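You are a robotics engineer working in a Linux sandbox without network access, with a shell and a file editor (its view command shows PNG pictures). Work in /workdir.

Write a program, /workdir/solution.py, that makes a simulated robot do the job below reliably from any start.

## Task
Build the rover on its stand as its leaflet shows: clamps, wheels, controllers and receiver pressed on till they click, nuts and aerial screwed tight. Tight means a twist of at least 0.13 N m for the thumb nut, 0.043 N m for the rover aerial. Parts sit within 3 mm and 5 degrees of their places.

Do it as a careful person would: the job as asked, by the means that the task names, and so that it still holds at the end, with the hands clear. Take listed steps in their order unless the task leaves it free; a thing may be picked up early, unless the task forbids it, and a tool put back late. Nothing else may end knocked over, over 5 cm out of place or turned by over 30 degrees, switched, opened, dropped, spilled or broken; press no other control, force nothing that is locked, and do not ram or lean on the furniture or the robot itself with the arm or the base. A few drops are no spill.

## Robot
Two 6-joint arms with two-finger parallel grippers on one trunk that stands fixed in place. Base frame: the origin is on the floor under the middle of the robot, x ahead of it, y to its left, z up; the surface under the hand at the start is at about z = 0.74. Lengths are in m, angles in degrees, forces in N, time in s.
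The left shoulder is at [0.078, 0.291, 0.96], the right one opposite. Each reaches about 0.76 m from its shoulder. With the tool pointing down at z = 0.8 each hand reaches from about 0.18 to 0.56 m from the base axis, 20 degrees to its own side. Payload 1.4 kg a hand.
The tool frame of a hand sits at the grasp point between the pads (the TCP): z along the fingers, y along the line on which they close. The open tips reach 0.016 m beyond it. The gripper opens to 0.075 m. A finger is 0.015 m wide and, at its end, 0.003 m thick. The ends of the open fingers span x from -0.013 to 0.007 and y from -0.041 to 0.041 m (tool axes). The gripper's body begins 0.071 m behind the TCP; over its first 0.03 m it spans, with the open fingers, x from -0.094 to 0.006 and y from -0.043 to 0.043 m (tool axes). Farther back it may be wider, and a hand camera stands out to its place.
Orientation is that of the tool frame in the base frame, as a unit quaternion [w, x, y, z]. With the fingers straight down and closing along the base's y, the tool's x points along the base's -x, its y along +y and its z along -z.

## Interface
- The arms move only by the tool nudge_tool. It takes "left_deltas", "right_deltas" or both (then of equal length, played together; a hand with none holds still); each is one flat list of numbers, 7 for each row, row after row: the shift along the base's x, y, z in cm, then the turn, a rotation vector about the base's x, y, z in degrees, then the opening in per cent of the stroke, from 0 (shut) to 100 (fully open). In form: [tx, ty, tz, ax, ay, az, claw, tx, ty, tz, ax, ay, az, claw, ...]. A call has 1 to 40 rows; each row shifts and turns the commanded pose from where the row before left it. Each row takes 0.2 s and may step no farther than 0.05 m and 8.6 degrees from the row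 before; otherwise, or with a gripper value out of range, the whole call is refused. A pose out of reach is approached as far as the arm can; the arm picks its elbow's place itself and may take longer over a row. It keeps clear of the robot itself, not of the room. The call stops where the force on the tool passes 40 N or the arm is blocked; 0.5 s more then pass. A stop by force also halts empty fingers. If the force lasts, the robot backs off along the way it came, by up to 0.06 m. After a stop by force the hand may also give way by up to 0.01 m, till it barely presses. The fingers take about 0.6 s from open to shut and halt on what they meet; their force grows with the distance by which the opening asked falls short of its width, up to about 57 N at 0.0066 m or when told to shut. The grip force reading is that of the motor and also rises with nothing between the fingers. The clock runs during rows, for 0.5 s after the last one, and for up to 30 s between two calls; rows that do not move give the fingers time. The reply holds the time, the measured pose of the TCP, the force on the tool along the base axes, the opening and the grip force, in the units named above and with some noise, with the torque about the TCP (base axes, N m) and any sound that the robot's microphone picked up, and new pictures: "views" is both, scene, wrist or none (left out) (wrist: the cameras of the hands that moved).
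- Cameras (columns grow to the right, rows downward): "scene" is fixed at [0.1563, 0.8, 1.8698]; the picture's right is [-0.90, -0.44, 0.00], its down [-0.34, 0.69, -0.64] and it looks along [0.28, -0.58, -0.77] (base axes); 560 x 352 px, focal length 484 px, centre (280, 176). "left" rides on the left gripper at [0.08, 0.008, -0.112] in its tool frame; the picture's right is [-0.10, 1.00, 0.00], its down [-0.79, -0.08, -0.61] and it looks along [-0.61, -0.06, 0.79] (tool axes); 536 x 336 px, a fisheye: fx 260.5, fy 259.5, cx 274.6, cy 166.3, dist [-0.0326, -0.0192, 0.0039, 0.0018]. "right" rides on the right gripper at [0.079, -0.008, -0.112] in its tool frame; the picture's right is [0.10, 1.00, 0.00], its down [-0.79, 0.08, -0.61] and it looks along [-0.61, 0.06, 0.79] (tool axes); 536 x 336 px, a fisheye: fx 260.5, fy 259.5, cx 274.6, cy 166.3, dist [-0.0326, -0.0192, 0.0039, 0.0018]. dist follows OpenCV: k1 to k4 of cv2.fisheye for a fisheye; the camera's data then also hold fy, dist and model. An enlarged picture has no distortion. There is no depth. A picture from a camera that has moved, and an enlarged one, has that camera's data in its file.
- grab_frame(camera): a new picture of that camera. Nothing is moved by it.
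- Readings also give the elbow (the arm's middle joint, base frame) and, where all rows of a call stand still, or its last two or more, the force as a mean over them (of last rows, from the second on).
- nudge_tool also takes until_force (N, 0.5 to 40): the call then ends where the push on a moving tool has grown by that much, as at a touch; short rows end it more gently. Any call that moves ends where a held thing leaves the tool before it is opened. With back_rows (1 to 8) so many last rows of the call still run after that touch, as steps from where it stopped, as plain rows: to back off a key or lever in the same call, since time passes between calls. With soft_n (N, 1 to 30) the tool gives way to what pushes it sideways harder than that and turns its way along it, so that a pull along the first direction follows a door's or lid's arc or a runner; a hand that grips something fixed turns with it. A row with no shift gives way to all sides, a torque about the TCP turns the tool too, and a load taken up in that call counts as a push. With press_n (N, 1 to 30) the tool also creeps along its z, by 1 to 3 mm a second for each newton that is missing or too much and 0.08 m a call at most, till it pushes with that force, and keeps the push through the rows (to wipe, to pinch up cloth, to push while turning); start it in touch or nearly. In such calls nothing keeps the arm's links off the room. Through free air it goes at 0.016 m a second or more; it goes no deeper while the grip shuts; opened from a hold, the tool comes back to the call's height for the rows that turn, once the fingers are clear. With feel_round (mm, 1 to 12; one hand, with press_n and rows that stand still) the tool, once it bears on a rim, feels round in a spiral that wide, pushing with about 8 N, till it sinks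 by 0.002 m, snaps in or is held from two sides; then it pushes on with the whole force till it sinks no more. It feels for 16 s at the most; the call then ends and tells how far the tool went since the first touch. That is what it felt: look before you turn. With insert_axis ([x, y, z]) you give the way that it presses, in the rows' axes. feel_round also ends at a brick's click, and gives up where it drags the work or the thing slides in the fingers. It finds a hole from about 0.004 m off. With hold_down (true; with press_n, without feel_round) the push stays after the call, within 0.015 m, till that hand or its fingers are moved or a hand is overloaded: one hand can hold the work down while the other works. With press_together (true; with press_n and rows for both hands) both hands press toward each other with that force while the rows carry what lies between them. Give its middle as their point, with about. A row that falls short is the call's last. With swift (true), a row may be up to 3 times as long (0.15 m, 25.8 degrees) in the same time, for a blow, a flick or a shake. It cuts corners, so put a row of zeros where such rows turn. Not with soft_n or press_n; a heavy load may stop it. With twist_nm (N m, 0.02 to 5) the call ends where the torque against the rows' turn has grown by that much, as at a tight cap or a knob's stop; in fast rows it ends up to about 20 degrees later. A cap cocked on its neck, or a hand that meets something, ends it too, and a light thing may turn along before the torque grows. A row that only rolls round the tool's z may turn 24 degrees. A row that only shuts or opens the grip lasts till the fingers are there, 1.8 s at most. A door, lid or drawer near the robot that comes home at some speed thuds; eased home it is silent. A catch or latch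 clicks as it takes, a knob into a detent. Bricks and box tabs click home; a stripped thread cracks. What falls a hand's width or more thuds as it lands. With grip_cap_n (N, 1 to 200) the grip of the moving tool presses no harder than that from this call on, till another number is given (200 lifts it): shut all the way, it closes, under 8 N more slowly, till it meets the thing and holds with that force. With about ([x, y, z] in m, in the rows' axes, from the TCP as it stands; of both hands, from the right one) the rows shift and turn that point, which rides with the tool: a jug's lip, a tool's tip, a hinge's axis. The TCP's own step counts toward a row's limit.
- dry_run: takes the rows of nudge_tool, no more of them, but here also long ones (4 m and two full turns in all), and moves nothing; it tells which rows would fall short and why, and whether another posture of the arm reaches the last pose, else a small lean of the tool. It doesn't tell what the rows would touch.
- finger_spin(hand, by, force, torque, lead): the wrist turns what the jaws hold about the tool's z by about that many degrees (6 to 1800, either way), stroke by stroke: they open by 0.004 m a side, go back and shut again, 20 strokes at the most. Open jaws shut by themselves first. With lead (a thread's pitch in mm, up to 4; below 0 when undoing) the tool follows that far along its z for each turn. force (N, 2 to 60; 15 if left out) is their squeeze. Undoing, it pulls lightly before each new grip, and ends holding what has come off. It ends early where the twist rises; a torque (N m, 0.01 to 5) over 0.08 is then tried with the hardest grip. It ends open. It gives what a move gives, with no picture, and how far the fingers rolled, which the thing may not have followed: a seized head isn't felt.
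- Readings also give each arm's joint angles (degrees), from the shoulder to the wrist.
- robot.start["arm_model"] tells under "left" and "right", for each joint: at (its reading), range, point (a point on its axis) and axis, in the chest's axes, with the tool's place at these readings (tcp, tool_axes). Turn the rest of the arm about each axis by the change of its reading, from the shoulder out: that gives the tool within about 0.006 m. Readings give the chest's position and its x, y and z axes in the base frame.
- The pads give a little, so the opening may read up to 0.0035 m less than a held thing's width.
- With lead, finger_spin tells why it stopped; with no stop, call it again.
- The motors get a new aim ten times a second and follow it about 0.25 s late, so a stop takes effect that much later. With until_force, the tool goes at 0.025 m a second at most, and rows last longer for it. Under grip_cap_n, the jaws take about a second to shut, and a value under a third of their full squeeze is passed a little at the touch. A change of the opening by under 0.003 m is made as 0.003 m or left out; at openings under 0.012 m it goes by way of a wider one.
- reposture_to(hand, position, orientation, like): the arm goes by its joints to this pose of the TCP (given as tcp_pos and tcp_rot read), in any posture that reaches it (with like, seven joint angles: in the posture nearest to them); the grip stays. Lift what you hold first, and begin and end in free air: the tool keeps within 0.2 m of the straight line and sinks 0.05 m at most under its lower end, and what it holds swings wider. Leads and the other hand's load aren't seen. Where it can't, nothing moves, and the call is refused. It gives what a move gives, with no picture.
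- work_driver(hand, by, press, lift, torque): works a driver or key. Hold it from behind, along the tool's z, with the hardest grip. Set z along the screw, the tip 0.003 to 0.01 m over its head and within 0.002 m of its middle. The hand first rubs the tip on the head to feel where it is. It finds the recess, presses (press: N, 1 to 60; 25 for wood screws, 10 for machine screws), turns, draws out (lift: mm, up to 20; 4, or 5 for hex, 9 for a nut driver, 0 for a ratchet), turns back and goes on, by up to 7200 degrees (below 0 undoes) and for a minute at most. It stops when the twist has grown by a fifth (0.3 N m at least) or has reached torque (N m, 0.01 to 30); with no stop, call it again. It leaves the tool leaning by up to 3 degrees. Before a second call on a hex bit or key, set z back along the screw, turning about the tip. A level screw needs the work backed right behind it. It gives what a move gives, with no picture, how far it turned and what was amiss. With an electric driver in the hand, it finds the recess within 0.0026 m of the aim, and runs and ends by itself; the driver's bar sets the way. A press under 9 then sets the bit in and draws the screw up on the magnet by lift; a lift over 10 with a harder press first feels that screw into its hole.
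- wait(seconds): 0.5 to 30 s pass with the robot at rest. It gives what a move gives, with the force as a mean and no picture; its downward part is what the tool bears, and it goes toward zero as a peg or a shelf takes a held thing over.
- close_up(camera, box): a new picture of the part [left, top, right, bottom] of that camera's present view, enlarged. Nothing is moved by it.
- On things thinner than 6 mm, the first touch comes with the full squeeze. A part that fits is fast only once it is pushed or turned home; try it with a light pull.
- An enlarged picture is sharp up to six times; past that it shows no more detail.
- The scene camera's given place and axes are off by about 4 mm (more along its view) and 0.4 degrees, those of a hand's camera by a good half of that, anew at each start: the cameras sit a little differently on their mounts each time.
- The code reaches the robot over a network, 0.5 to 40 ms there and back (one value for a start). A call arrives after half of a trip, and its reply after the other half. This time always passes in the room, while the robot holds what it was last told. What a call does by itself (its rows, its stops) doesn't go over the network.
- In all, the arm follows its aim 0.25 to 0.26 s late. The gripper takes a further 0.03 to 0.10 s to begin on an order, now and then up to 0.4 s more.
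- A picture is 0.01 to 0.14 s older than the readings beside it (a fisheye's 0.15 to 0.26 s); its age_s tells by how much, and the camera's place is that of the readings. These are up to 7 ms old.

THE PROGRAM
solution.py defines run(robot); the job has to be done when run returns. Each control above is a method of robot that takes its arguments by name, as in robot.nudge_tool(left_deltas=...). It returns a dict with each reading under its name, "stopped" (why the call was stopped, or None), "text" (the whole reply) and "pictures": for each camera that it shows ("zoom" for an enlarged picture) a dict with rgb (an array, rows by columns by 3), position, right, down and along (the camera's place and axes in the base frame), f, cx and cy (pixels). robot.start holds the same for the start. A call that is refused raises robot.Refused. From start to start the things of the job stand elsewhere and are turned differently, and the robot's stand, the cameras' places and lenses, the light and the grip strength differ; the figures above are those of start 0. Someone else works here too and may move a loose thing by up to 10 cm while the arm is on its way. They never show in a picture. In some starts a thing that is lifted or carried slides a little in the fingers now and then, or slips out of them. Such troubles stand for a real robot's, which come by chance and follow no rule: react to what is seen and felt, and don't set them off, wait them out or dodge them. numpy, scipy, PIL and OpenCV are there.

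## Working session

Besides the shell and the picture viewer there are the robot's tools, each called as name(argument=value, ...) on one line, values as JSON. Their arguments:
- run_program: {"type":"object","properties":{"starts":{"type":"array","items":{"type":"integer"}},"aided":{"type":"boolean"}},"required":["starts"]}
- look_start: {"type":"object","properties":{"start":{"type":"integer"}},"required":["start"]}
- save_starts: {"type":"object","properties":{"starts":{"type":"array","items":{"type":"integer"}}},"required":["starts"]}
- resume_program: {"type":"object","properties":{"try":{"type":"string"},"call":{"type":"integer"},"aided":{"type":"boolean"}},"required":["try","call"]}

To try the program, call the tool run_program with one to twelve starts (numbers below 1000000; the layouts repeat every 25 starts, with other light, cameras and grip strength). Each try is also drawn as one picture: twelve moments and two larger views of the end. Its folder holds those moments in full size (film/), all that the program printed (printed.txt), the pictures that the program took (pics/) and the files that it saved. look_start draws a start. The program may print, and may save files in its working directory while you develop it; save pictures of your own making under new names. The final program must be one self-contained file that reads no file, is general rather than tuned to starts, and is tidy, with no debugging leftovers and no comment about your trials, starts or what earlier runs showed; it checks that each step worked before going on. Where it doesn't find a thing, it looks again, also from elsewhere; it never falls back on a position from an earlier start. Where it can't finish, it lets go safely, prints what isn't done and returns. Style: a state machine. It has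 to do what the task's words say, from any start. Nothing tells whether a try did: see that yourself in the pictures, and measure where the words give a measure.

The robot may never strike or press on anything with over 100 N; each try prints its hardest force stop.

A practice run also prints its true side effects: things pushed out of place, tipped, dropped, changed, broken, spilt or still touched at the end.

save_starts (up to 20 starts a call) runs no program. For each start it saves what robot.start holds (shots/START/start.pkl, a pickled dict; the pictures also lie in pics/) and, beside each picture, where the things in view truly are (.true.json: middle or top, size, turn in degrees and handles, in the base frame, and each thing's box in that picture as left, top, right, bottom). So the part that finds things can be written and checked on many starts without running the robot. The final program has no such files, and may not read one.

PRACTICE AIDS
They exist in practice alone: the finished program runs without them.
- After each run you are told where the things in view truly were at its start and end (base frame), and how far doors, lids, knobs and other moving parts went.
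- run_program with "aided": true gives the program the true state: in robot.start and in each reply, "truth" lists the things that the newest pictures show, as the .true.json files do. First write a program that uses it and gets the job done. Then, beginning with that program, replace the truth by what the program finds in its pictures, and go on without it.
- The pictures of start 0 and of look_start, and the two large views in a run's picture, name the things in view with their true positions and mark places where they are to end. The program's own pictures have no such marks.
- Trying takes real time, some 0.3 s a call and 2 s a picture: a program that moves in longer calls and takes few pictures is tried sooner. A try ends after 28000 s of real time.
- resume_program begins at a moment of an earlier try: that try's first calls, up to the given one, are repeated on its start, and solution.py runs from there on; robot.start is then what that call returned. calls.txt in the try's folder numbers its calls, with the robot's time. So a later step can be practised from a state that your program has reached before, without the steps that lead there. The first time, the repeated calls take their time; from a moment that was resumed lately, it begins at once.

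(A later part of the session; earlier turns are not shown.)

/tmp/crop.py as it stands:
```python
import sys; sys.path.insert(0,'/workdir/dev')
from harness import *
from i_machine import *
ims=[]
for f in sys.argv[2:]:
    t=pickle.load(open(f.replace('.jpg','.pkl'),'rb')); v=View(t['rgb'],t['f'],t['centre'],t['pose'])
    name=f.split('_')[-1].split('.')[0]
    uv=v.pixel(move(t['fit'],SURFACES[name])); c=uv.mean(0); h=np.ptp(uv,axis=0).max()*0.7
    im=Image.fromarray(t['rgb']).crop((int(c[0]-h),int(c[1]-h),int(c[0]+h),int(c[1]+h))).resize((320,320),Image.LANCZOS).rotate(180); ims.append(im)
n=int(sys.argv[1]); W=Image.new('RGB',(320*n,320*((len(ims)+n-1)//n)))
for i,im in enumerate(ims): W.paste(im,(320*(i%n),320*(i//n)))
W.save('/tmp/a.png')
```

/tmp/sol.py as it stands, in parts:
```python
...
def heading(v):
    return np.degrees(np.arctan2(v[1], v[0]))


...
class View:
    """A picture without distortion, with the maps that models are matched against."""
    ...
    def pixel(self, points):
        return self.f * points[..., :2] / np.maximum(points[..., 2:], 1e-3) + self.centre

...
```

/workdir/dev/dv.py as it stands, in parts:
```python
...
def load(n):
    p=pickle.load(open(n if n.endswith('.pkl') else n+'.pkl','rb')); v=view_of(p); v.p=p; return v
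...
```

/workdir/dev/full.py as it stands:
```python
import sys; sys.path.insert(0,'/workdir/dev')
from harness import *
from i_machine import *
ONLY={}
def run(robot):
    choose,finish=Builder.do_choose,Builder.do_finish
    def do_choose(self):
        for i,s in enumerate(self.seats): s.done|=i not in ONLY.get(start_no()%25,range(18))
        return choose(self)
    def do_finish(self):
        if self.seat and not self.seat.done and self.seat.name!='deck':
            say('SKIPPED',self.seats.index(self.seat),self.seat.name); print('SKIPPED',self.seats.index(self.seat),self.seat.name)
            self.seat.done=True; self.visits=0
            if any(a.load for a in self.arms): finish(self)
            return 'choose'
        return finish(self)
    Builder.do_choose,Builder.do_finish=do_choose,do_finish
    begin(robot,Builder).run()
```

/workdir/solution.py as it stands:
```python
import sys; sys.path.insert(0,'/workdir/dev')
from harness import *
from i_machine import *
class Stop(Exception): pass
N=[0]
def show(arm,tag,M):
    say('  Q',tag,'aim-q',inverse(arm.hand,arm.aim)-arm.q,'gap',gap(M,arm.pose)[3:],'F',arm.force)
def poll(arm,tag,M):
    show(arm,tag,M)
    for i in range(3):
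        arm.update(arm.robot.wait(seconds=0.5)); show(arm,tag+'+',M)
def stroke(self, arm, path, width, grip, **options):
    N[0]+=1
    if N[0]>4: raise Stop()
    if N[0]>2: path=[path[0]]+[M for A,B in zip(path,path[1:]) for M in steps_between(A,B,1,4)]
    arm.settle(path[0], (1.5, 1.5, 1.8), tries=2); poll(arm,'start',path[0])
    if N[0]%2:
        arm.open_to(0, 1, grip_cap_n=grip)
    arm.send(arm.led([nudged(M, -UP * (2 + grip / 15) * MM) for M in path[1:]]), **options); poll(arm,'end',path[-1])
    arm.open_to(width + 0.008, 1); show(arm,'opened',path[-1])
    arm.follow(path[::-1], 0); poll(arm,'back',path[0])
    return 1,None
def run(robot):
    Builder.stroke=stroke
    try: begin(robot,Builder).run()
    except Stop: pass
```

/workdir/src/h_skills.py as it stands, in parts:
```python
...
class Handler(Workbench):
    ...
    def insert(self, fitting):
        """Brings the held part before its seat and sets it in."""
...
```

View /tmp/a.png

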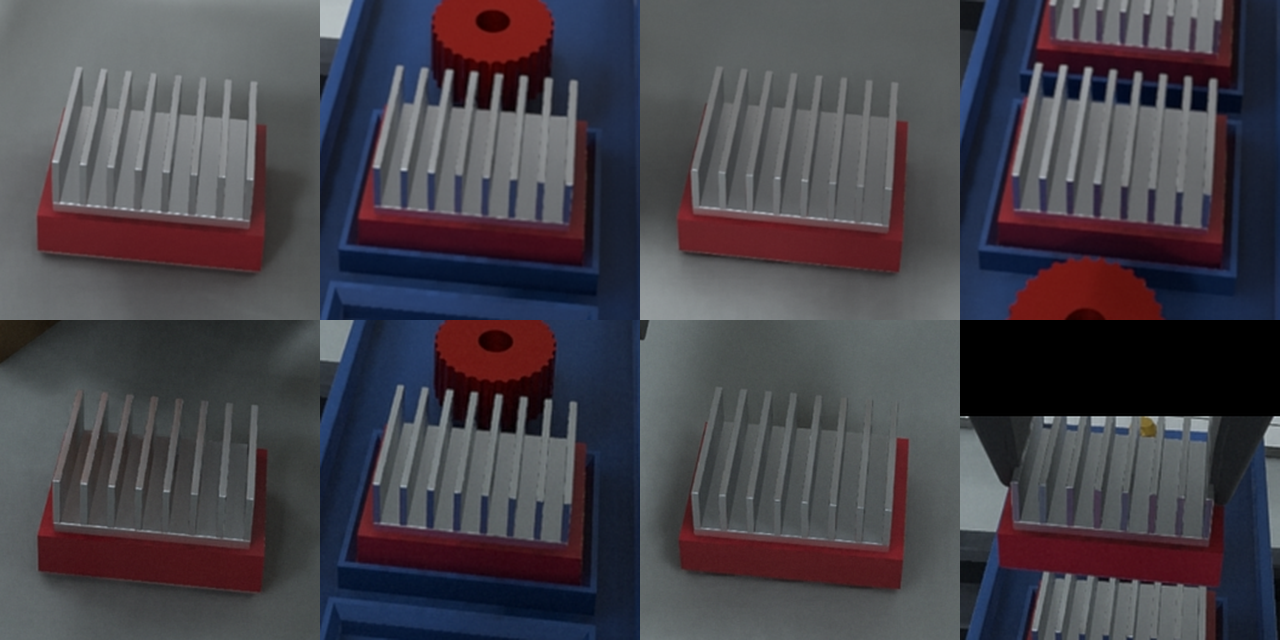

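```bash
cd /workdir; python - <<'E' > /tmp/list.txt
import sys; sys.path.insert(0,'/workdir/dev')
from harness import *
from i_machine import *
L=[]
for f in glob.glob('runs/02[45]_start*/tr/*_controller.pkl'):
    t=pickle.load(open(f,'rb')); eye=inv(t['fit'])[:3,3]; d=np.linalg.norm(eye)
    uv=View(t['rgb'][:8,:8],t['f'],t['centre'],t['pose']).pixel(t['fit'][:3,3])
    if abs(eye[0])/d>0.45 and 60<uv[0]<t['rgb'].shape[1]-60 and 60<uv[1]<t['rgb'].shape[0]-60: L.append((-t['f']/d,f))
print(' '.join(f for _,f in sorted(L)[:20:2]))
E
python /tmp/crop.py 5 $(cat /tmp/list.txt); cat /tmp/list.txt | sed 's/runs.//g'
```

```text
025_start25/tr/0494_controller.pkl 025_start25/tr/0442_controller.pkl 025_start33/tr/0115_controller.pkl 025_start33/tr/0131_controller.pkl 025_start25/tr/0489_controller.pkl 025_start25/tr/0522x_controller.pkl 025_start25/tr/0510_controller.pkl 025_start25/tr/0533_controller.pkl 025_start25/tr/0593_controller.pkl 025_start25/tr/0578x_controller.pkl
```

View /tmp/a.png

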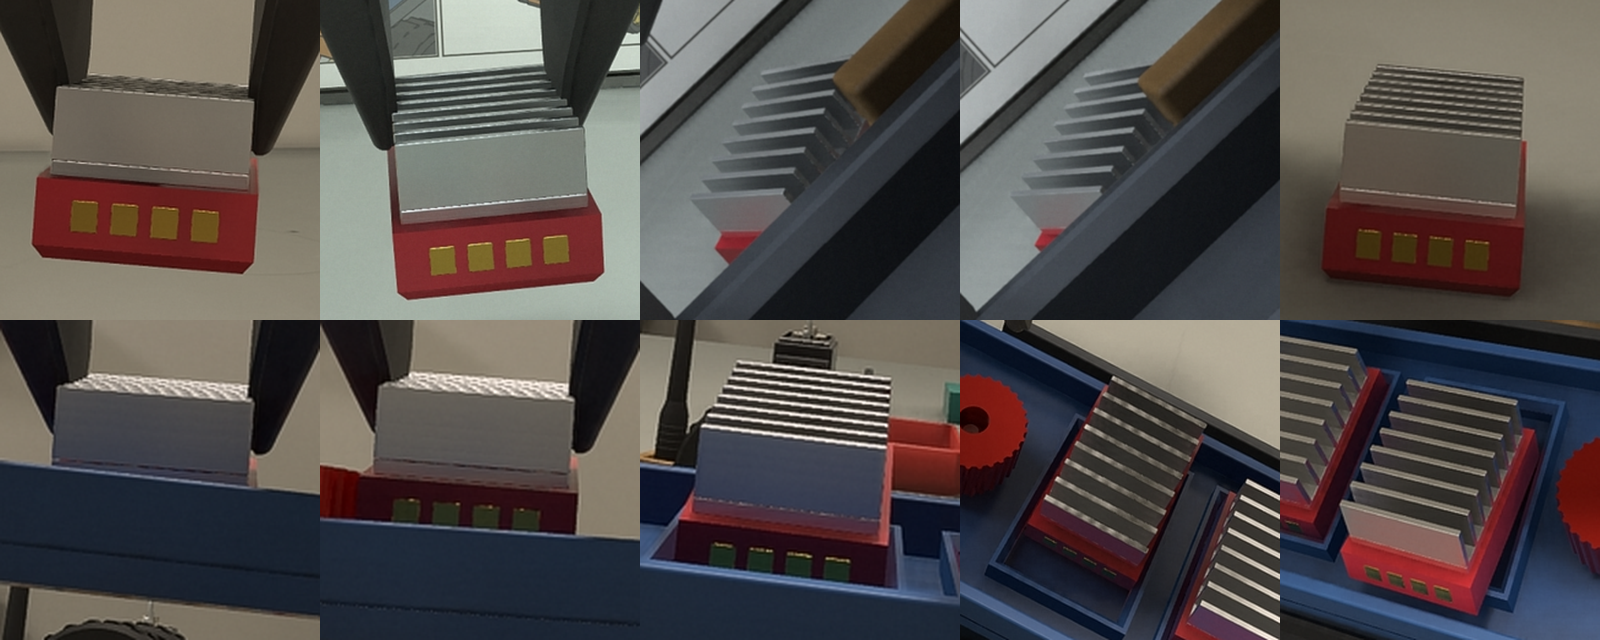

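```bash
cd /workdir; python - <<'E' > /tmp/list.txt
import sys; sys.path.insert(0,'/workdir/dev')
from harness import *
from i_machine import *
L={}
for f in glob.glob('runs/0[12]*_start*/tr/*_controller.pkl'):
    t=pickle.load(open(f,'rb')); eye=inv(t['fit'])[:3,3]; d=np.linalg.norm(eye); W=t['pose']@t['fit']
    uv=View(t['rgb'][:8,:8],t['f'],t['centre'],t['pose']).pixel(t['fit'][:3,3])
    if abs(eye[0])/d>0.3 and W[2,3]<0.75 and 40<uv[0]<t['rgb'].shape[1]-40 and 40<uv[1]<t['rgb'].shape[0]-40:
        face=W[:3,0]*np.sign(eye[0])
        key=(int(f.split('_start')[1].split('/')[0])%25,round(W[0,3]/0.03),round(W[1,3]/0.03),round(heading(face)/90))
        L[key]=max(L.get(key,(0,'')),(t['f']/d,f))
print(' '.join(v[1] for k,v in sorted(L.items())[:18]))
print(sorted(L)[:18],file=sys.stderr)
E
python /tmp/crop.py 6 $(cat /tmp/list.txt); python -c "
from PIL import Image
im=Image.open('/tmp/a.png'); im.resize((im.width*2//3,im.height*2//3)).save('/tmp/a.png')"
```

```text
[(0, 21, 3, 2), (0, 23, -10, 2), (0, 23, -9, 2), (1, 18, -4, -2), (1, 20, -6, -2), (2, 20, 3, -1), (2, 21, 3, 2), (2, 21, 4, 2), (2, 22, 3, 2), (2, 22, 4, 2), (2, 23, -10, 2), (2, 24, -10, 2), (2, 24, -9, 2), (3, 14, 5, 0), (3, 14, 5, 2), (3, 15, 5, 2), (3, 16, 4, 0), (3, 16, 4, 2)]
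```

View /tmp/a.png

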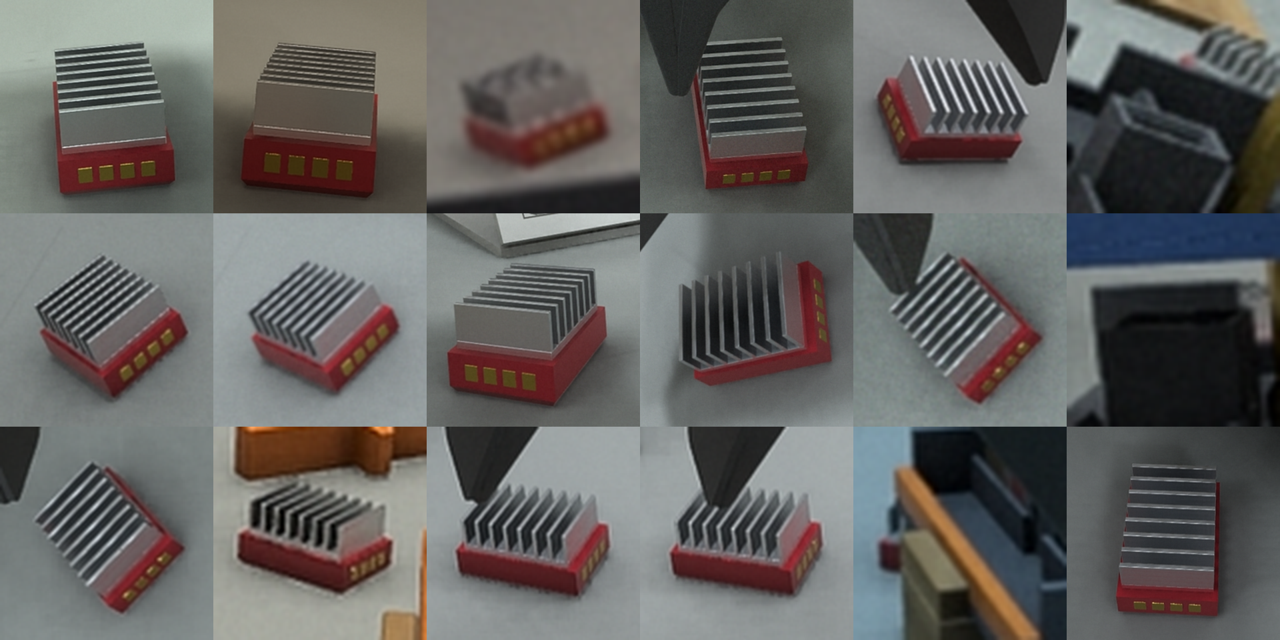

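```bash
cd /workdir; cp dev/full.py solution.py; rm -rf runs/02[67]_start35/pics; df -h /workdir | tail -1
```

```text
/dev/vda        252G  9.5G   72G  12% /
```

run_program(starts=[50,51,52,53,54,55,56,57,58,59,60,61])

```text
start 50: the program ran to its end; ended at 3926 s after 2400 calls; force stops 0; side effects: none; picture: runs/028_start50/film.png
truly, at the start (base frame, m): gear motor middle [0.42, 0.017, 0.75], turned 115.0 degrees; gear motor middle [0.437, -0.166, 0.75], turned 77.0 degrees; gear motor middle [0.495, 0.072, 0.75], turned 111.0 degrees; gear motor middle [0.53, -0.283, 0.75], turned 72.0 degrees; rover battery middle [0.337, 0.133, 0.749], turned 116.0 degrees; rover deck middle [0.735, -0.522, 0.747], turned -112.0 degrees; rover wheel middle [0.557, 0.202, 0.772], turned 106.0 degrees; rover wheel middle [0.552, -0.353, 0.772], turned 105.0 degrees; rover wheel middle [0.564, 0.254, 0.772], turned 106.0 degrees; rover wheel middle [0.552, -0.405, 0.772], turned 105.0 degrees; motor clamp middle [0.69, 0.186, 0.753], turned 155.0 degrees; thumb nut middle [0.476, 0.163, 0.746], turned -152.0 degrees; motor clamp middle [0.687, -0.171, 0.748], turned -167.0 degrees; thumb nut middle [0.356, -0.375, 0.746], turned -65.0 degrees; motor controller middle [0.705, -0.297, 0.748], turned -41.0 degrees; motor controller middle [0.63, 0.076, 0.748], turned 177.0 degrees
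truly, at the end (base frame, m): gear motor middle [0.663, -0.109, 0.783], turned -80.0 degrees; gear motor middle [0.539, -0.109, 0.783], turned 174.0 degrees; gear motor middle [0.539, -0.039, 0.783], turned 82.0 degrees; gear motor middle [0.663, -0.039, 0.783], turned 0.0 degrees; rover battery middle [0.601, -0.075, 0.782], turned 90.0 degrees; rover deck middle [0.6, -0.074, 0.813], turned -90.0 degrees; rover wheel middle [0.51, 0.183, 0.758], turned -161.0 degrees; rover wheel middle [0.539, -0.011, 0.783], turned -180.0 degrees; rover wheel middle [0.663, -0.011, 0.783], turned 1.0 degrees; rover wheel middle [0.663, -0.138, 0.783], turned 0.0 degrees; motor clamp middle [0.539, -0.074, 0.792], turned 91.0 degrees; thumb nut middle [0.644, -0.074, 0.815], turned -173.0 degrees; motor clamp middle [0.692, -0.169, 0.748], turned -168.0 degrees; thumb nut middle [0.554, -0.089, 0.817], turned 31.0 degrees; motor controller middle [0.719, -0.298, 0.748], turned -161.0 degrees; motor controller middle [0.616, -0.074, 0.818], turned 89.0 degrees
SKIPPED 4 clamp
Setback: the wheel sits badly in the fingers
SKIPPED 9 wheel
Setback: the fingers missed the nut
Setback: the nut does not go into its seat
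Setback: the nut does not go into its seat
SKIPPED 13 nut
Setback: the controller does not go into its seat
SKIPPED 15 controller
The rover is built.

start 51: the program ran to its end; ended at 1804 s after 963 calls; force stops 0; side effects: none; picture: runs/028_start51/film.png
truly, at the start (base frame, m): gear motor middle [0.467, 0.073, 0.75], turned 119.0 degrees; gear motor middle [0.53, -0.193, 0.75], turned 94.0 degrees; gear motor middle [0.583, 0.169, 0.75], turned 126.0 degrees; gear motor middle [0.686, -0.209, 0.75], turned 80.0 degrees; rover battery middle [0.449, -0.057, 0.749], turned 16.0 degrees; rover deck middle [0.64, -0.509, 0.747], turned 143.0 degrees; rover wheel middle [0.54, 0.243, 0.772], turned 113.0 degrees; rover wheel middle [0.53, -0.311, 0.772], turned 115.0 degrees; rover wheel middle [0.54, 0.295, 0.772], turned 113.0 degrees; rover wheel middle [0.538, -0.362, 0.772], turned 115.0 degrees; motor clamp middle [0.743, 0.216, 0.748], turned -43.0 degrees; thumb nut middle [0.425, 0.236, 0.746], turned 87.0 degrees; motor clamp middle [0.436, -0.195, 0.748], turned -36.0 degrees; thumb nut middle [0.611, -0.23, 0.746], turned 81.0 degrees; motor controller middle [0.53, -0.122, 0.748], turned 26.0 degrees; motor controller middle [0.353, -0.164, 0.748], turned 24.0 degrees
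truly, at the end (base frame, m): gear motor middle [0.661, 0.011, 0.783], turned 93.0 degrees; gear motor middle [0.663, -0.058, 0.783], turned 91.0 degrees; gear motor middle [0.537, 0.008, 0.783], turned 93.0 degrees; gear motor middle [0.539, -0.061, 0.783], turned 90.0 degrees; rover battery middle [0.6, -0.025, 0.782], turned -89.0 degrees; rover deck middle [0.56, -0.498, 0.747], turned 151.0 degrees; rover wheel middle [0.661, 0.04, 0.783], turned 66.0 degrees; rover wheel middle [0.539, -0.089, 0.783], turned 180.0 degrees; rover wheel middle [0.536, 0.037, 0.783], turned -179.0 degrees; rover wheel middle [0.664, -0.087, 0.783], turned 2.0 degrees; motor clamp middle [0.649, 0.156, 0.748], turned -42.0 degrees; thumb nut middle [0.425, 0.236, 0.746], turned 87.0 degrees; motor clamp middle [0.519, -0.164, 0.748], turned -49.0 degrees; thumb nut middle [0.611, -0.23, 0.746], turned 81.0 degrees; motor controller middle [0.596, -0.171, 0.748], turned 24.0 degrees; motor controller middle [0.353, -0.164, 0.748], turned 24.0 degrees
SKIPPED 4 clamp
SKIPPED 5 clamp
Setback: the right arm stopped in row 18 (right hand): the arm was blocked; the commanded pose is now the measured one
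Setback: the right arm stopped in row 3 (right hand): the arm was blocked; the commanded pose is now the measured one
Setback: the right arm stopped in row 4 (right hand): the arm was blocked; the commanded pose is now the measured one
Setback: the fingers missed the deck
Setback: the right arm stopped in row 14 (right hand): the arm was blocked; the commanded pose is now the measured one
Setback: the right arm stopped in row 10 (right hand): the arm was blocked; the commanded pose is now the measured one
Setback: the right arm stopped in row 14 (right hand): the arm was blocked; the commanded pose is now the measured one
Setback: the right arm stopped in row 10 (right hand): the arm was blocked (forearm on something outside); the commanded pose is now the measured one
Setback: the right arm stopped in row 21 (right hand): the arm was blocked; the commanded pose is now the measured one
Setback: the right arm stopped in row 6 (right hand): the arm was blocked; the commanded pose is now the measured one
Setback: the right arm stopped in row 19 (right hand): the arm was blocked (forearm on something outside); the commanded pose is now the measured one
Not done: deck, nut, nut, controller, controller, receiver, aerial

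start 52: the program ran to its end; ended at 2551 s after 1576 calls; force stops 0; side effects: none; picture: runs/028_start52/film.png
truly, at the start (base frame, m): gear motor middle [0.478, 0.09, 0.75], turned 60.0 degrees; gear motor middle [0.463, -0.251, 0.75], turned 81.0 degrees; gear motor middle [0.532, 0.097, 0.75], turned 98.0 degrees; gear motor middle [0.627, -0.216, 0.75], turned 100.0 degrees; rover battery middle [0.474, -0.019, 0.749], turned 60.0 degrees; rover deck middle [0.738, -0.524, 0.747], turned -142.0 degrees; rover wheel middle [0.514, 0.189, 0.772], turned 112.0 degrees; rover wheel middle [0.528, -0.326, 0.772], turned 106.0 degrees; rover wheel middle [0.516, 0.241, 0.772], turned 112.0 degrees; rover wheel middle [0.529, -0.378, 0.772], turned 106.0 degrees; motor clamp middle [0.331, 0.207, 0.748], turned -106.0 degrees; thumb nut middle [0.459, 0.425, 0.746], turned 83.0 degrees; motor clamp middle [0.543, -0.228, 0.748], turned 136.0 degrees; thumb nut middle [0.422, -0.401, 0.746], turned -178.0 degrees; motor controller middle [0.672, 0.099, 0.748], turned 136.0 degrees; motor controller middle [0.709, -0.278, 0.748], turned -32.0 degrees
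truly, at the end (base frame, m): gear motor middle [0.538, -0.041, 0.783], turned 92.0 degrees; gear motor middle [0.539, -0.111, 0.783], turned 90.0 degrees; gear motor middle [0.662, -0.039, 0.783], turned 92.0 degrees; gear motor middle [0.663, -0.108, 0.783], turned 91.0 degrees; rover battery middle [0.6, -0.075, 0.782], turned 91.0 degrees; rover deck middle [0.6, -0.076, 0.813], turned -89.0 degrees; rover wheel middle [0.661, -0.01, 0.783], turned 176.0 degrees; rover wheel middle [0.54, -0.14, 0.783], turned -180.0 degrees; rover wheel middle [0.537, -0.013, 0.783], turned 180.0 degrees; rover wheel middle [0.664, -0.137, 0.783], turned 2.0 degrees; motor clamp middle [0.662, -0.074, 0.792], turned 89.0 degrees; thumb nut middle [0.557, -0.076, 0.815], turned -30.0 degrees; motor clamp middle [0.538, -0.076, 0.793], turned 91.0 degrees; thumb nut middle [0.644, -0.074, 0.815], turned 154.0 degrees; motor controller middle [0.616, -0.075, 0.818], turned 91.0 degrees; motor controller middle [0.584, -0.076, 0.818], turned 91.0 degrees
SKIPPED 5 clamp
Setback: the wheel sits badly in the fingers
The rover is built.

start 53: the program ran to its end; ended at 2289 s after 1328 calls; force stops 0; side effects: none; picture: runs/028_start53/film.png
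truly, at the start (base frame, m): gear motor middle [0.349, 0.1, 0.75], turned 85.0 degrees; gear motor middle [0.387, -0.129, 0.75], turned 82.0 degrees; gear motor middle [0.531, 0.198, 0.75], turned 92.0 degrees; gear motor middle [0.47, -0.152, 0.75], turned 60.0 degrees; rover battery middle [0.444, -0.048, 0.749], turned -179.0 degrees; rover deck middle [0.492, -0.45, 0.747], turned -154.0 degrees; rover wheel middle [0.617, 0.195, 0.772], turned 136.0 degrees; rover wheel middle [0.483, -0.232, 0.772], turned 104.0 degrees; rover wheel middle [0.597, 0.243, 0.772], turned 136.0 degrees; rover wheel middle [0.48, -0.284, 0.772], turned 104.0 degrees; motor clamp middle [0.442, 0.224, 0.748], turned -145.0 degrees; thumb nut middle [0.412, 0.044, 0.746], turned 41.0 degrees; motor clamp middle [0.579, -0.237, 0.753], turned 98.0 degrees; thumb nut middle [0.671, -0.315, 0.746], turned 86.0 degrees; motor controller middle [0.644, -0.144, 0.748], turned 145.0 degrees; motor controller middle [0.48, 0.115, 0.748], turned -38.0 degrees
truly, at the end (base frame, m): gear motor middle [0.488, 0.061, 0.783], turned 95.0 degrees; gear motor middle [0.488, -0.009, 0.783], turned 83.0 degrees; gear motor middle [0.612, 0.06, 0.783], turned 95.0 degrees; gear motor middle [0.612, -0.01, 0.783], turned 83.0 degrees; rover battery middle [0.55, 0.025, 0.782], turned 89.0 degrees; rover deck middle [0.55, 0.025, 0.813], turned -90.0 degrees; rover wheel middle [0.488, 0.089, 0.783], turned 179.0 degrees; rover wheel middle [0.611, -0.038, 0.783], turned 0.0 degrees; rover wheel middle [0.613, 0.088, 0.783], turned 179.0 degrees; rover wheel middle [0.487, -0.037, 0.783], turned 1.0 degrees; motor clamp middle [0.465, 0.214, 0.748], turned -143.0 degrees; thumb nut middle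 [0.591, 0.035, 0.818], turned 103.0 degrees; motor clamp middle [0.488, 0.026, 0.792], turned 89.0 degrees; thumb nut middle [0.506, 0.025, 0.815], turned 135.0 degrees; motor controller middle [0.534, 0.025, 0.818], turned 90.0 degrees; motor controller middle [0.566, 0.025, 0.818], turned -91.0 degrees
Setback: the right arm fell short
Setback: the right arm fell short
Setback: the right arm fell short
Setback: the right arm fell short
Setback: the right arm fell short
Setback: the right arm fell short
Setback: the right arm fell short
Setback: the right arm fell short
Setback: the right arm fell short
Setback: the right arm fell short
Setback: the right arm fell short
Setback: the right arm fell short
Setback: the right arm fell short
Setback: the right arm fell short
SKIPPED 4 clamp
SKIPPED 12 nut
Setback: the nut does not go into its seat
Setback: the receiver does not go into its seat
The rover is built.

start 54: the program ran to its end; ended at 2913 s after 1612 calls; force stops 14, the hardest at 40 N; side effects: none; picture: runs/028_start54/film.png
truly, at the start (base frame, m): gear motor middle [0.424, 0.116, 0.75], turned 88.0 degrees; gear motor middle [0.574, -0.158, 0.75], turned 83.0 degrees; gear motor middle [0.517, 0.161, 0.75], turned 107.0 degrees; gear motor middle [0.507, -0.172, 0.75], turned 63.0 degrees; rover battery middle [0.622, 0.163, 0.749], turned 60.0 degrees; rover deck middle [0.585, -0.388, 0.747], turned -97.0 degrees; rover wheel middle [0.507, 0.292, 0.772], turned 116.0 degrees; rover wheel middle [0.495, -0.257, 0.772], turned 105.0 degrees; rover wheel middle [0.504, 0.344, 0.772], turned 116.0 degrees; rover wheel middle [0.494, -0.309, 0.772], turned 105.0 degrees; motor clamp middle [0.72, 0.424, 0.748],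 turned -152.0 degrees; thumb nut middle [0.359, 0.347, 0.746], turned -83.0 degrees; motor clamp middle [0.319, -0.202, 0.748], turned 87.0 degrees; thumb nut middle [0.561, -0.507, 0.746], turned -117.0 degrees; motor controller middle [0.371, -0.354, 0.748], turned 104.0 degrees; motor controller middle [0.659, -0.18, 0.748], turned 118.0 degrees
truly, at the end (base frame, m): gear motor middle [0.488, 0.059, 0.783], turned 97.0 degrees; gear motor middle [0.612, -0.009, 0.783], turned 84.0 degrees; gear motor middle [0.612, 0.061, 0.783], turned 97.0 degrees; gear motor middle [0.489, -0.01, 0.783], turned 83.0 degrees; rover battery middle [0.55, 0.025, 0.782], turned 90.0 degrees; rover deck middle [0.55, 0.025, 0.813], turned -90.0 degrees; rover wheel middle [0.488, 0.088, 0.783], turned 2.0 degrees; rover wheel middle [0.613, -0.038, 0.783], turned -180.0 degrees; rover wheel middle [0.612, 0.089, 0.783], turned 180.0 degrees; rover wheel middle [0.489, -0.039, 0.783], turned -180.0 degrees; motor clamp middle [0.72, 0.424, 0.748], turned -152.0 degrees; thumb nut middle [0.507, 0.025, 0.815], turned 112.0 degrees; motor clamp middle [0.489, 0.025, 0.792], turned 90.0 degrees; thumb nut middle [0.594, 0.025, 0.815], turned -6.0 degrees; motor controller middle [0.534, 0.024, 0.818], turned -91.0 degrees; motor controller middle [0.566, 0.025, 0.818], turned 91.0 degrees
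s limit at 40 N (the readings are from after the stop); the commanded pose is now the measured one
Setback: the right arm stopped in row 4 (right hand): the force on the tool passed its limit at 40 N (the readings are from after the stop); the commanded pose is now the measured one
Setback: the right arm stopped in row 6 (right hand): the force on the tool passed its limit at 40 N (the readings are from after the stop); the commanded pose is now the measured one
SKIPPED 4 clamp
Setback: the right arm stopped in row 3 (right hand): the force on the tool passed its limit at 40 N (the readings are from after the stop); the commanded pose is now the measured one
Setback: the right arm stopped in row 6 (right hand): the force on the tool passed its limit at 40 N (the readings are from after the stop); the commanded pose is now the measured one
Setback: the right arm stopped in row 4 (right hand): the force on the tool passed its limit at 40 N (the readings are from after the stop); the commanded pose is now the measured one
Setback: the right arm stopped in row 6 (right hand): the force on the tool passed its limit at 40 N (the readings are from after the stop); the commanded pose is now the measured one
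Setback: the right arm stopped in row 6 (right hand): the force on the tool passed its limit at 40 N (the readings are from after the stop); the commanded pose is now the measured one
Setback: the right arm stopped in row 5 (right hand): the force on the tool passed its limit at 40 N (the readings are from after the stop); the commanded pose is now the measured one
Setback: the right arm stopped in row 7 (right hand): the force on the tool passed its limit at 40 N (the readings are from after the stop); the commanded pose is now the measured one
Setback: the right arm stopped in row 6 (right hand): the force on the tool passed its limit at 40 N (the readings are from after the stop); the commanded pose is now the measured one
Setback: the right arm stopped in row 6 (right hand): the force on the tool passed its limit at 40 N (the readings are from after the stop); the commanded pose is now the measured one
Setback: the right arm stopped in row 5 (right hand): the force on the tool passed its limit at 40 N (the readings are from after the stop); the commanded pose is now the measured one
Setback: the nut does not go into its seat
Setback: the receiver does not go into its seat
Setback: the receiver does not go into its seat
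SKIPPED 17 aerial
The rover is built.

start 55: the program ran to its end; ended at 2343 s after 1353 calls; force stops 0; side effects: none; picture: runs/028_start55/film.png
truly, at the start (base frame, m): gear motor middle [0.455, -0.025, 0.75], turned 87.0 degrees; gear motor middle [0.35, -0.228, 0.75], turned 117.0 degrees; gear motor middle [0.523, 0.0, 0.75], turned 75.0 degrees; gear motor middle [0.568, -0.366, 0.75], turned 120.0 degrees; rover battery middle [0.393, -0.072, 0.749], turned -159.0 degrees; rover deck middle [0.432, -0.662, 0.747], turned -30.0 degrees; rover wheel middle [0.478, 0.083, 0.772], turned 111.0 degrees; rover wheel middle [0.542, -0.442, 0.772], turned 97.0 degrees; rover wheel middle [0.48, 0.135, 0.772], turned 111.0 degrees; rover wheel middle [0.534, -0.494, 0.772], turned 97.0 degrees; motor clamp middle [0.67, 0.104, 0.748], turned -85.0 degrees; thumb nut middle [0.579, -0.052, 0.746], turned 51.0 degrees; motor clamp middle [0.659, -0.315, 0.748], turned -163.0 degrees; thumb nut middle [0.455, -0.334, 0.746], turned 85.0 degrees; motor controller middle [0.448, -0.499, 0.748], turned -179.0 degrees; motor controller middle [0.589, -0.268, 0.748], turned -103.0 degrees
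truly, at the end (base frame, m): gear motor middle [0.612, -0.139, 0.783], turned 91.0 degrees; gear motor middle [0.613, -0.208, 0.783], turned 91.0 degrees; gear motor middle [0.489, -0.21, 0.783], turned -89.0 degrees; gear motor middle [0.488, -0.14, 0.783], turned -89.0 degrees; rover battery middle [0.55, -0.175, 0.782], turned 91.0 degrees; rover deck middle [0.551, -0.175, 0.813], turned -90.0 degrees; rover wheel middle [0.612, -0.11, 0.783], turned 2.0 degrees; rover wheel middle [0.613, -0.237, 0.783], turned 2.0 degrees; rover wheel middle [0.487, -0.112, 0.783], turned -179.0 degrees; rover wheel middle [0.489, -0.239, 0.783], turned 1.0 degrees; motor clamp middle [0.489, -0.176, 0.793], turned 91.0 degrees; thumb nut middle [0.507, -0.175, 0.815], turned 41.0 degrees; motor clamp middle [0.612, -0.174, 0.792], turned 88.0 degrees; thumb nut middle [0.594, -0.174, 0.815], turned 150.0 degrees; motor controller middle [0.535, -0.175, 0.818], turned -90.0 degrees; motor controller middle [0.567, -0.175, 0.818], turned -90.0 degrees
SKIPPED 5 clamp
Setback: the receiver does not go into its seat
Setback: the receiver does not go into its seat
The rover is built.

start 56: the program ran to its end; ended at 4897 s after 3213 calls; force stops 0; side effects: none; picture: runs/028_start56/film.png
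truly, at the start (base frame, m): gear motor middle [0.351, -0.107, 0.75], turned 74.0 degrees; gear motor middle [0.472, -0.299, 0.75], turned 98.0 degrees; gear motor middle [0.458, -0.051, 0.75], turned 127.0 degrees; gear motor middle [0.575, -0.363, 0.75], turned 84.0 degrees; rover battery middle [0.346, 0.23, 0.749], turned 137.0 degrees; rover deck middle [0.627, -0.612, 0.747], turned -95.0 degrees; rover wheel middle [0.49, 0.093, 0.772], turned 113.0 degrees; rover wheel middle [0.547, -0.445, 0.772], turned 101.0 degrees; rover wheel middle [0.49, 0.145, 0.772], turned 113.0 degrees; rover wheel middle [0.543, -0.497, 0.772], turned 101.0 degrees; motor clamp middle [0.58, -0.071, 0.748], turned -179.0 degrees; thumb nut middle [0.52, 0.008, 0.746], turned -119.0 degrees; motor clamp middle [0.667, -0.226, 0.748], turned 107.0 degrees; thumb nut middle [0.305, -0.379, 0.746], turned 132.0 degrees; motor controller middle [0.403, -0.424, 0.748], turned 4.0 degrees; motor controller middle [0.398, -0.28, 0.748], turned 135.0 degrees
truly, at the end (base frame, m): gear motor middle [0.625, -0.127, 0.786], turned 112.0 degrees; gear motor middle [0.64, -0.195, 0.794], turned -67.0 degrees; gear motor middle [0.504, -0.156, 0.784], turned 112.0 degrees; gear motor middle [0.52, -0.223, 0.791], turned -67.0 degrees; rover battery middle [0.572, -0.175, 0.788], turned 103.0 degrees; rover deck middle [0.571, -0.173, 0.819], turned -76.0 degrees; rover wheel middle [0.619, -0.1, 0.783], turned 91.0 degrees; rover wheel middle [0.647, -0.222, 0.796], turned -35.0 degrees; rover wheel middle [0.497, -0.129, 0.781], turned 123.0 degrees; rover wheel middle [0.526, -0.251, 0.794], turned -88.0 degrees; motor clamp middle [0.633, -0.161, 0.799], turned 103.0 degrees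; thumb nut middle [0.614, -0.163, 0.822], turned -148.0 degrees; motor clamp middle [0.512, -0.189, 0.797], turned 101.0 degrees; thumb nut middle [0.529, -0.182, 0.824], turned 46.0 degrees; motor controller middle [0.465, -0.428, 0.748], turned 8.0 degrees; motor controller middle [0.398, -0.28, 0.748], turned 135.0 degrees
Setback: the clamp does not go into its seat
Setback: the seat of the nut cannot be seen
SKIPPED 13 nut
Setback: the seat of the controller cannot be seen
Setback: the seat of the controller cannot be seen
Setback: the seat of the controller cannot be seen
Setback: the seat of the controller cannot be seen
Setback: the seat of the controller cannot be seen
Setback: the seat of the controller cannot be seen
Setback: the seat of the controller cannot be seen
Setback: the seat of the controller cannot be seen
Setback: the seat of the controller cannot be seen
Setback: the seat of the controller cannot be seen
SKIPPED 14 controller
Setback: the seat of the controller cannot be seen
Setback: the seat of the controller cannot be seen
Setback: the seat of the controller cannot be seen
Setback: the seat of the controller cannot be seen
Setback: the seat of the controller cannot be seen
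Setback: the seat of the controller cannot be seen
Setback: the seat of the controller cannot be seen
Setback: the seat of the controller cannot be seen
Setback: the seat of the controller cannot be seen
Setback: the seat of the controller cannot be seen
SKIPPED 15 controller
Setback: the seat of the receiver cannot be seen
Setback: the seat of the receiver cannot be seen
Setback: the seat of the receiver cannot be seen
Setback: the seat of the receiver cannot be seen
Setback: the seat of the receiver cannot be seen
Setback: the seat of the receiver cannot be seen
Setback: the seat of the receiver cannot be seen
Setback: the seat of the receiver cannot be seen
Setback: the seat of the receiver cannot be seen
SKIPPED 16 receiver
SKIPPED 17 aerial
The rover is built.

start 57: the program ran to its end; ended at 1740 s after 1003 calls; force stops 0; side effects: none; picture: runs/028_start57/film.png
truly, at the start (base frame, m): gear motor middle [0.308, -0.025, 0.75], turned 72.0 degrees; gear motor middle [0.292, -0.3, 0.75], turned 124.0 degrees; gear motor middle [0.427, -0.009, 0.75], turned 112.0 degrees; gear motor middle [0.454, -0.349, 0.75], turned 92.0 degrees; rover battery middle [0.503, -0.269, 0.749], turned 90.0 degrees; rover deck middle [0.481, -0.652, 0.747], turned -74.0 degrees; rover wheel middle [0.478, 0.083, 0.772], turned 117.0 degrees; rover wheel middle [0.498, -0.493, 0.772], turned 130.0 degrees; rover wheel middle [0.475, 0.135, 0.772], turned 117.0 degrees; rover wheel middle [0.52, -0.54, 0.772], turned 130.0 degrees; motor clamp middle [0.658, 0.218, 0.748], turned -39.0 degrees; thumb nut middle [0.548, 0.264, 0.746], turned 97.0 degrees; motor clamp middle [0.351, -0.39, 0.748], turned -75.0 degrees; thumb nut middle [0.54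, -0.345, 0.746], turned -42.0 degrees; motor controller middle [0.422, -0.281, 0.748], turned -155.0 degrees; motor controller middle [0.514, -0.051, 0.748], turned 70.0 degrees
truly, at the end (base frame, m): gear motor middle [0.562, -0.139, 0.783], turned 96.0 degrees; gear motor middle [0.438, -0.14, 0.783], turned -84.0 degrees; gear motor middle [0.438, -0.209, 0.783], turned -96.0 degrees; gear motor middle [0.562, -0.209, 0.783], turned 84.0 degrees; rover battery middle [0.499, -0.174, 0.782], turned 89.0 degrees; rover deck middle [0.499, -0.175, 0.813], turned -91.0 degrees; rover wheel middle [0.562, -0.111, 0.783], turned 178.0 degrees; rover wheel middle [0.562, -0.238, 0.783], turned 0.0 degrees; rover wheel middle [0.438, -0.111, 0.783], turned 179.0 degrees; rover wheel middle [0.438, -0.238, 0.783], turned 1.0 degrees; motor clamp middle [0.438, -0.174, 0.792], turned 90.0 degrees; thumb nut middle [0.456, -0.174, 0.815], turned 100.0 degrees; motor clamp middle [0.562, -0.175, 0.792], turned 90.0 degrees; thumb nut middle [0.543, -0.175, 0.815], turned -11.0 degrees; motor controller middle [0.515, -0.175, 0.818], turned 89.0 degrees; motor controller middle [0.483, -0.174, 0.818], turned 89.0 degrees
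Setback: the fingers missed the aerial
SKIPPED 17 aerial
The rover is built.

start 58: the program ran to its end; ended at 3726 s after 2279 calls; force stops 1, the hardest at 40 N; side effects: none; picture: runs/028_start58/film.png
truly, at the start (base frame, m): gear motor middle [0.518, 0.025, 0.75], turned 62.0 degrees; gear motor middle [0.523, -0.301, 0.75], turned 94.0 degrees; gear motor middle [0.67, 0.026, 0.75], turned 120.0 degrees; gear motor middle [0.575, -0.267, 0.75], turned 111.0 degrees; rover battery middle [0.687, -0.279, 0.749], turned 83.0 degrees; rover deck middle [0.452, -0.57, 0.747], turned 51.0 degrees; rover wheel middle [0.561, 0.156, 0.772], turned 115.0 degrees; rover wheel middle [0.548, -0.389, 0.772], turned 108.0 degrees; rover wheel middle [0.559, 0.208, 0.772], turned 115.0 degrees; rover wheel middle [0.549, -0.441, 0.772], turned 108.0 degrees; motor clamp middle [0.41, -0.12, 0.748], turned 1.0 degrees; thumb nut middle [0.351, 0.201, 0.746], turned -54.0 degrees; motor clamp middle [0.426, -0.299, 0.748], turned 177.0 degrees; thumb nut middle [0.42, -0.393, 0.746], turned -179.0 degrees; motor controller middle [0.485, -0.214, 0.748], turned 143.0 degrees; motor controller middle [0.735, -0.099, 0.748], turned -59.0 degrees
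truly, at the end (base frame, m): gear motor middle [0.539, -0.16, 0.783], turned -92.0 degrees; gear motor middle [0.662, -0.089, 0.783], turned 1.0 degrees; gear motor middle [0.538, -0.09, 0.783], turned 94.0 degrees; gear motor middle [0.663, -0.158, 0.783], turned 88.0 degrees; rover battery middle [0.6, -0.124, 0.782], turned 91.0 degrees; rover deck middle [0.6, -0.125, 0.813], turned -89.0 degrees; rover wheel middle [0.537, -0.062, 0.783], turned -180.0 degrees; rover wheel middle [0.539, -0.189, 0.783], turned 2.0 degrees; rover wheel middle [0.661, -0.061, 0.783], turned -179.0 degrees; rover wheel middle [0.663, -0.187, 0.783], turned 3.0 degrees; motor clamp middle [0.478, -0.423, 0.748], turned -81.0 degrees; thumb nut middle [0.557, -0.125, 0.815], turned -174.0 degrees; motor clamp middle [0.538, -0.126, 0.792], turned -88.0 degrees; thumb nut middle [0.644, -0.124, 0.815], turned -72.0 degrees; motor controller middle [0.616, -0.125, 0.818], turned 91.0 degrees; motor controller middle [0.736, -0.106, 0.748], turned -60.0 degrees
Setback: the fingers missed the clamp
Setback: the fingers missed the clamp
Setback: the fingers missed the clamp
SKIPPED 4 clamp
Setback: the nut does not go into its seat
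Setback: the controller is out of reach
Setback: the controller is out of reach
Setback: the controller is out of reach
Setback: the controller is out of reach
Setback: the controller is out of reach
Setback: the controller is out of reach
Setback: the controller is out of reach
Setback: the controller is out of reach
Setback: the controller is out of reach
Setback: the controller is out of reach
Setback: the controller is out of reach
Setback: the controller is out of reach
Setback: the controller is out of reach
Setback: the controller is out of reach
Setback: the controller is out of reach
Setback: the controller is out of reach
Setback: the controller is out of reach
Setback: the controller is out of reach
Setback: the controller is out of reach
SKIPPED 15 controller
Setback: the receiver does not go into its seat
Setback: the receiver does not go into its seat
Setback: the receiver does not go into its seat
Setback: the receiver does not go into its seat
Setback: the receiver does not go into its seat
Setback: the receiver does not go into its seat
The rover is built.

start 59: the program ran to its end; ended at 2295 s after 1432 calls; force stops 0; side effects: none; picture: runs/028_start59/film.png
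truly, at the start (base frame, m): gear motor middle [0.512, 0.066, 0.75], turned 104.0 degrees; gear motor middle [0.641, -0.304, 0.75], turned 53.0 degrees; gear motor middle [0.611, 0.0, 0.75], turned 63.0 degrees; gear motor middle [0.548, -0.253, 0.75], turned 113.0 degrees; rover battery middle [0.742, -0.037, 0.749], turned -6.0 degrees; rover deck middle [0.49, -0.519, 0.747], turned -88.0 degrees; rover wheel middle [0.519, 0.139, 0.772], turned 111.0 degrees; rover wheel middle [0.531, -0.374, 0.772], turned 104.0 degrees; rover wheel middle [0.521, 0.191, 0.772], turned 111.0 degrees; rover wheel middle [0.529, -0.426, 0.772], turned 104.0 degrees; motor clamp middle [0.432, 0.205, 0.748], turned -91.0 degrees; thumb nut middle [0.493, 0.271, 0.746], turned -95.0 degrees; motor clamp middle [0.441, -0.309, 0.748], turned 61.0 degrees; thumb nut middle [0.572, -0.604, 0.746], turned -49.0 degrees; motor controller middle [0.734, 0.074, 0.748], turned -112.0 degrees; motor controller middle [0.463, -0.114, 0.748], turned 112.0 degrees
truly, at the end (base frame, m): gear motor middle [0.539, -0.089, 0.783], turned 91.0 degrees; gear motor middle [0.537, -0.159, 0.783], turned 88.0 degrees; gear motor middle [0.663, -0.091, 0.783], turned 179.0 degrees; gear motor middle [0.662, -0.16, 0.783], turned 87.0 degrees; rover battery middle [0.6, -0.125, 0.782], turned -91.0 degrees; rover deck middle [0.6, -0.125, 0.813], turned -92.0 degrees; rover wheel middle [0.663, -0.063, 0.783], turned 174.0 degrees; rover wheel middle [0.537, -0.187, 0.783], turned 178.0 degrees; rover wheel middle [0.539, -0.06, 0.783], turned 179.0 degrees; rover wheel middle [0.661, -0.189, 0.783], turned -1.0 degrees; motor clamp middle [0.662, -0.126, 0.792], turned 90.0 degrees; thumb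 nut middle [0.557, -0.124, 0.815], turned -69.0 degrees; motor clamp middle [0.538, -0.124, 0.792], turned 89.0 degrees; thumb nut middle [0.644, -0.125, 0.815], turned 15.0 degrees; motor controller middle [0.584, -0.125, 0.818], turned 88.0 degrees; motor controller middle [0.616, -0.126, 0.818], turned 88.0 degrees
The rover is built.

start 60: the program ran to its end; ended at 2677 s after 1625 calls; force stops 0; side effects: none; picture: runs/028_start60/film.png
truly, at the start (base frame, m): gear motor middle [0.348, -0.01, 0.75], turned 67.0 degrees; gear motor middle [0.603, -0.195, 0.75], turned 88.0 degrees; gear motor middle [0.607, 0.101, 0.75], turned 127.0 degrees; gear motor middle [0.513, -0.234, 0.75], turned 62.0 degrees; rover battery middle [0.763, 0.188, 0.749], turned -165.0 degrees; rover deck middle [0.553, -0.531, 0.747], turned -79.0 degrees; rover wheel middle [0.509, 0.178, 0.772], turned 122.0 degrees; rover wheel middle [0.422, -0.379, 0.772], turned 100.0 degrees; rover wheel middle [0.501, 0.23, 0.772], turned 122.0 degrees; rover wheel middle [0.417, -0.43, 0.772], turned 100.0 degrees; motor clamp middle [0.314, 0.199, 0.748], turned -114.0 degrees; thumb nut middle [0.457, 0.331, 0.746], turned 162.0 degrees; motor clamp middle [0.679, -0.154, 0.748], turned -105.0 degrees; thumb nut middle [0.582, -0.295, 0.746], turned 167.0 degrees; motor controller middle [0.387, -0.135, 0.748], turned -58.0 degrees; motor controller middle [0.449, -0.176, 0.748], turned 114.0 degrees
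truly, at the end (base frame, m): gear motor middle [0.612, -0.039, 0.783], turned 93.0 degrees; gear motor middle [0.613, -0.109, 0.783], turned 87.0 degrees; gear motor middle [0.488, -0.039, 0.783], turned 93.0 degrees; gear motor middle [0.489, -0.11, 0.783], turned 88.0 degrees; rover battery middle [0.551, -0.074, 0.782], turned 90.0 degrees; rover deck middle [0.551, -0.075, 0.813], turned -89.0 degrees; rover wheel middle [0.612, -0.011, 0.783], turned 180.0 degrees; rover wheel middle [0.489, -0.138, 0.783], turned 173.0 degrees; rover wheel middle [0.488, -0.011, 0.783], turned 1.0 degrees; rover wheel middle [0.613, -0.138, 0.783], turned 0.0 degrees; motor clamp middle [0.489, -0.075, 0.792], turned 90.0 degrees; thumb nut middle [0.507, -0.075, 0.815], turned 144.0 degrees; motor clamp middle [0.633, -0.318, 0.748], turned -93.0 degrees; thumb nut middle [0.594, -0.074, 0.815], turned -157.0 degrees; motor controller middle [0.535, -0.075, 0.818], turned -90.0 degrees; motor controller middle [0.567, -0.075, 0.818], turned 91.0 degrees
Setback: the left arm stopped in row 29 (left hand): the arm was blocked (arm near the robot's body); the commanded pose is now the measured one
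Setback: the left arm fell short
Setback: the left arm fell short
Setback: the left arm fell short
Setback: the left arm fell short
Setback: the left arm fell short
Setback: the left arm fell short
Setback: the left arm fell short
Setback: the left arm fell short
Setback: the left arm fell short
Setback: the left arm fell short
Setback: the left arm fell short
Setback: the left arm fell short
Setback: the left arm fell short
Setback: the left arm fell short
Setback: the left arm fell short
Setback: the left arm fell short
Setback: the left arm fell short
Setback: the left arm fell short
Setback: the left arm fell short
SKIPPED 4 clamp
Setback: the nut does not go into its seat
Setback: the nut does not go into its seat
Setback: the nut does not go into its seat
The rover is built.

start 61: the program ran to its end; ended at 2648 s after 1603 calls; force stops 1, the hardest at 40 N; side effects: none; picture: runs/028_start61/film.png
truly, at the start (base frame, m): gear motor middle [0.58, -0.001, 0.75], turned 106.0 degrees; gear motor middle [0.37, -0.25, 0.75], turned 102.0 degrees; gear motor middle [0.516, 0.018, 0.75], turned 91.0 degrees; gear motor middle [0.471, -0.354, 0.75], turned 106.0 degrees; rover battery middle [0.375, -0.019, 0.749], turned 36.0 degrees; rover deck middle [0.625, -0.665, 0.747], turned -138.0 degrees; rover wheel middle [0.51, 0.091, 0.772], turned 123.0 degrees; rover wheel middle [0.485, -0.434, 0.772], turned 109.0 degrees; rover wheel middle [0.501, 0.142, 0.772], turned 123.0 degrees; rover wheel middle [0.487, -0.486, 0.772], turned 109.0 degrees; motor clamp middle [0.413, 0.209, 0.748], turned -147.0 degrees; thumb nut middle [0.482, -0.076, 0.746], turned 48.0 degrees; motor clamp middle [0.595, -0.31, 0.748], turned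 -68.0 degrees; thumb nut middle [0.663, -0.463, 0.746], turned 170.0 degrees; motor controller middle [0.435, -0.237, 0.748], turned 119.0 degrees; motor controller middle [0.317, -0.42, 0.748], turned -145.0 degrees
truly, at the end (base frame, m): gear motor middle [0.489, -0.21, 0.783], turned -88.0 degrees; gear motor middle [0.613, -0.139, 0.783], turned -91.0 degrees; gear motor middle [0.489, -0.14, 0.783], turned 89.0 degrees; gear motor middle [0.613, -0.209, 0.783], turned 91.0 degrees; rover battery middle [0.551, -0.175, 0.782], turned -90.0 degrees; rover deck middle [0.55, -0.175, 0.813], turned -90.0 degrees; rover wheel middle [0.613, -0.111, 0.783], turned 178.0 degrees; rover wheel middle [0.489, -0.238, 0.783], turned 1.0 degrees; rover wheel middle [0.489, -0.111, 0.783], turned 179.0 degrees; rover wheel middle [0.613, -0.238, 0.783], turned 179.0 degrees; motor clamp middle [0.488, -0.175, 0.792], turned 90.0 degrees; thumb nut middle [0.594, -0.174, 0.815], turned 36.0 degrees; motor clamp middle [0.612, -0.174, 0.792], turned 91.0 degrees; thumb nut middle [0.507, -0.175, 0.815], turned 169.0 degrees; motor controller middle [0.566, -0.175, 0.818], turned 90.0 degrees; motor controller middle [0.534, -0.175, 0.818], turned -90.0 degrees
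Setback: the motor sits badly in the fingers
Setback: the right arm stopped in row 25 (right hand): the force on the tool passed its limit at 40 N (the readings are from after the stop); the commanded pose is now the measured one
Setback: the nut does not go into its seat
Setback: the controller does not go into its seat
Setback: the receiver does not go into its seat
The rover is built.
```

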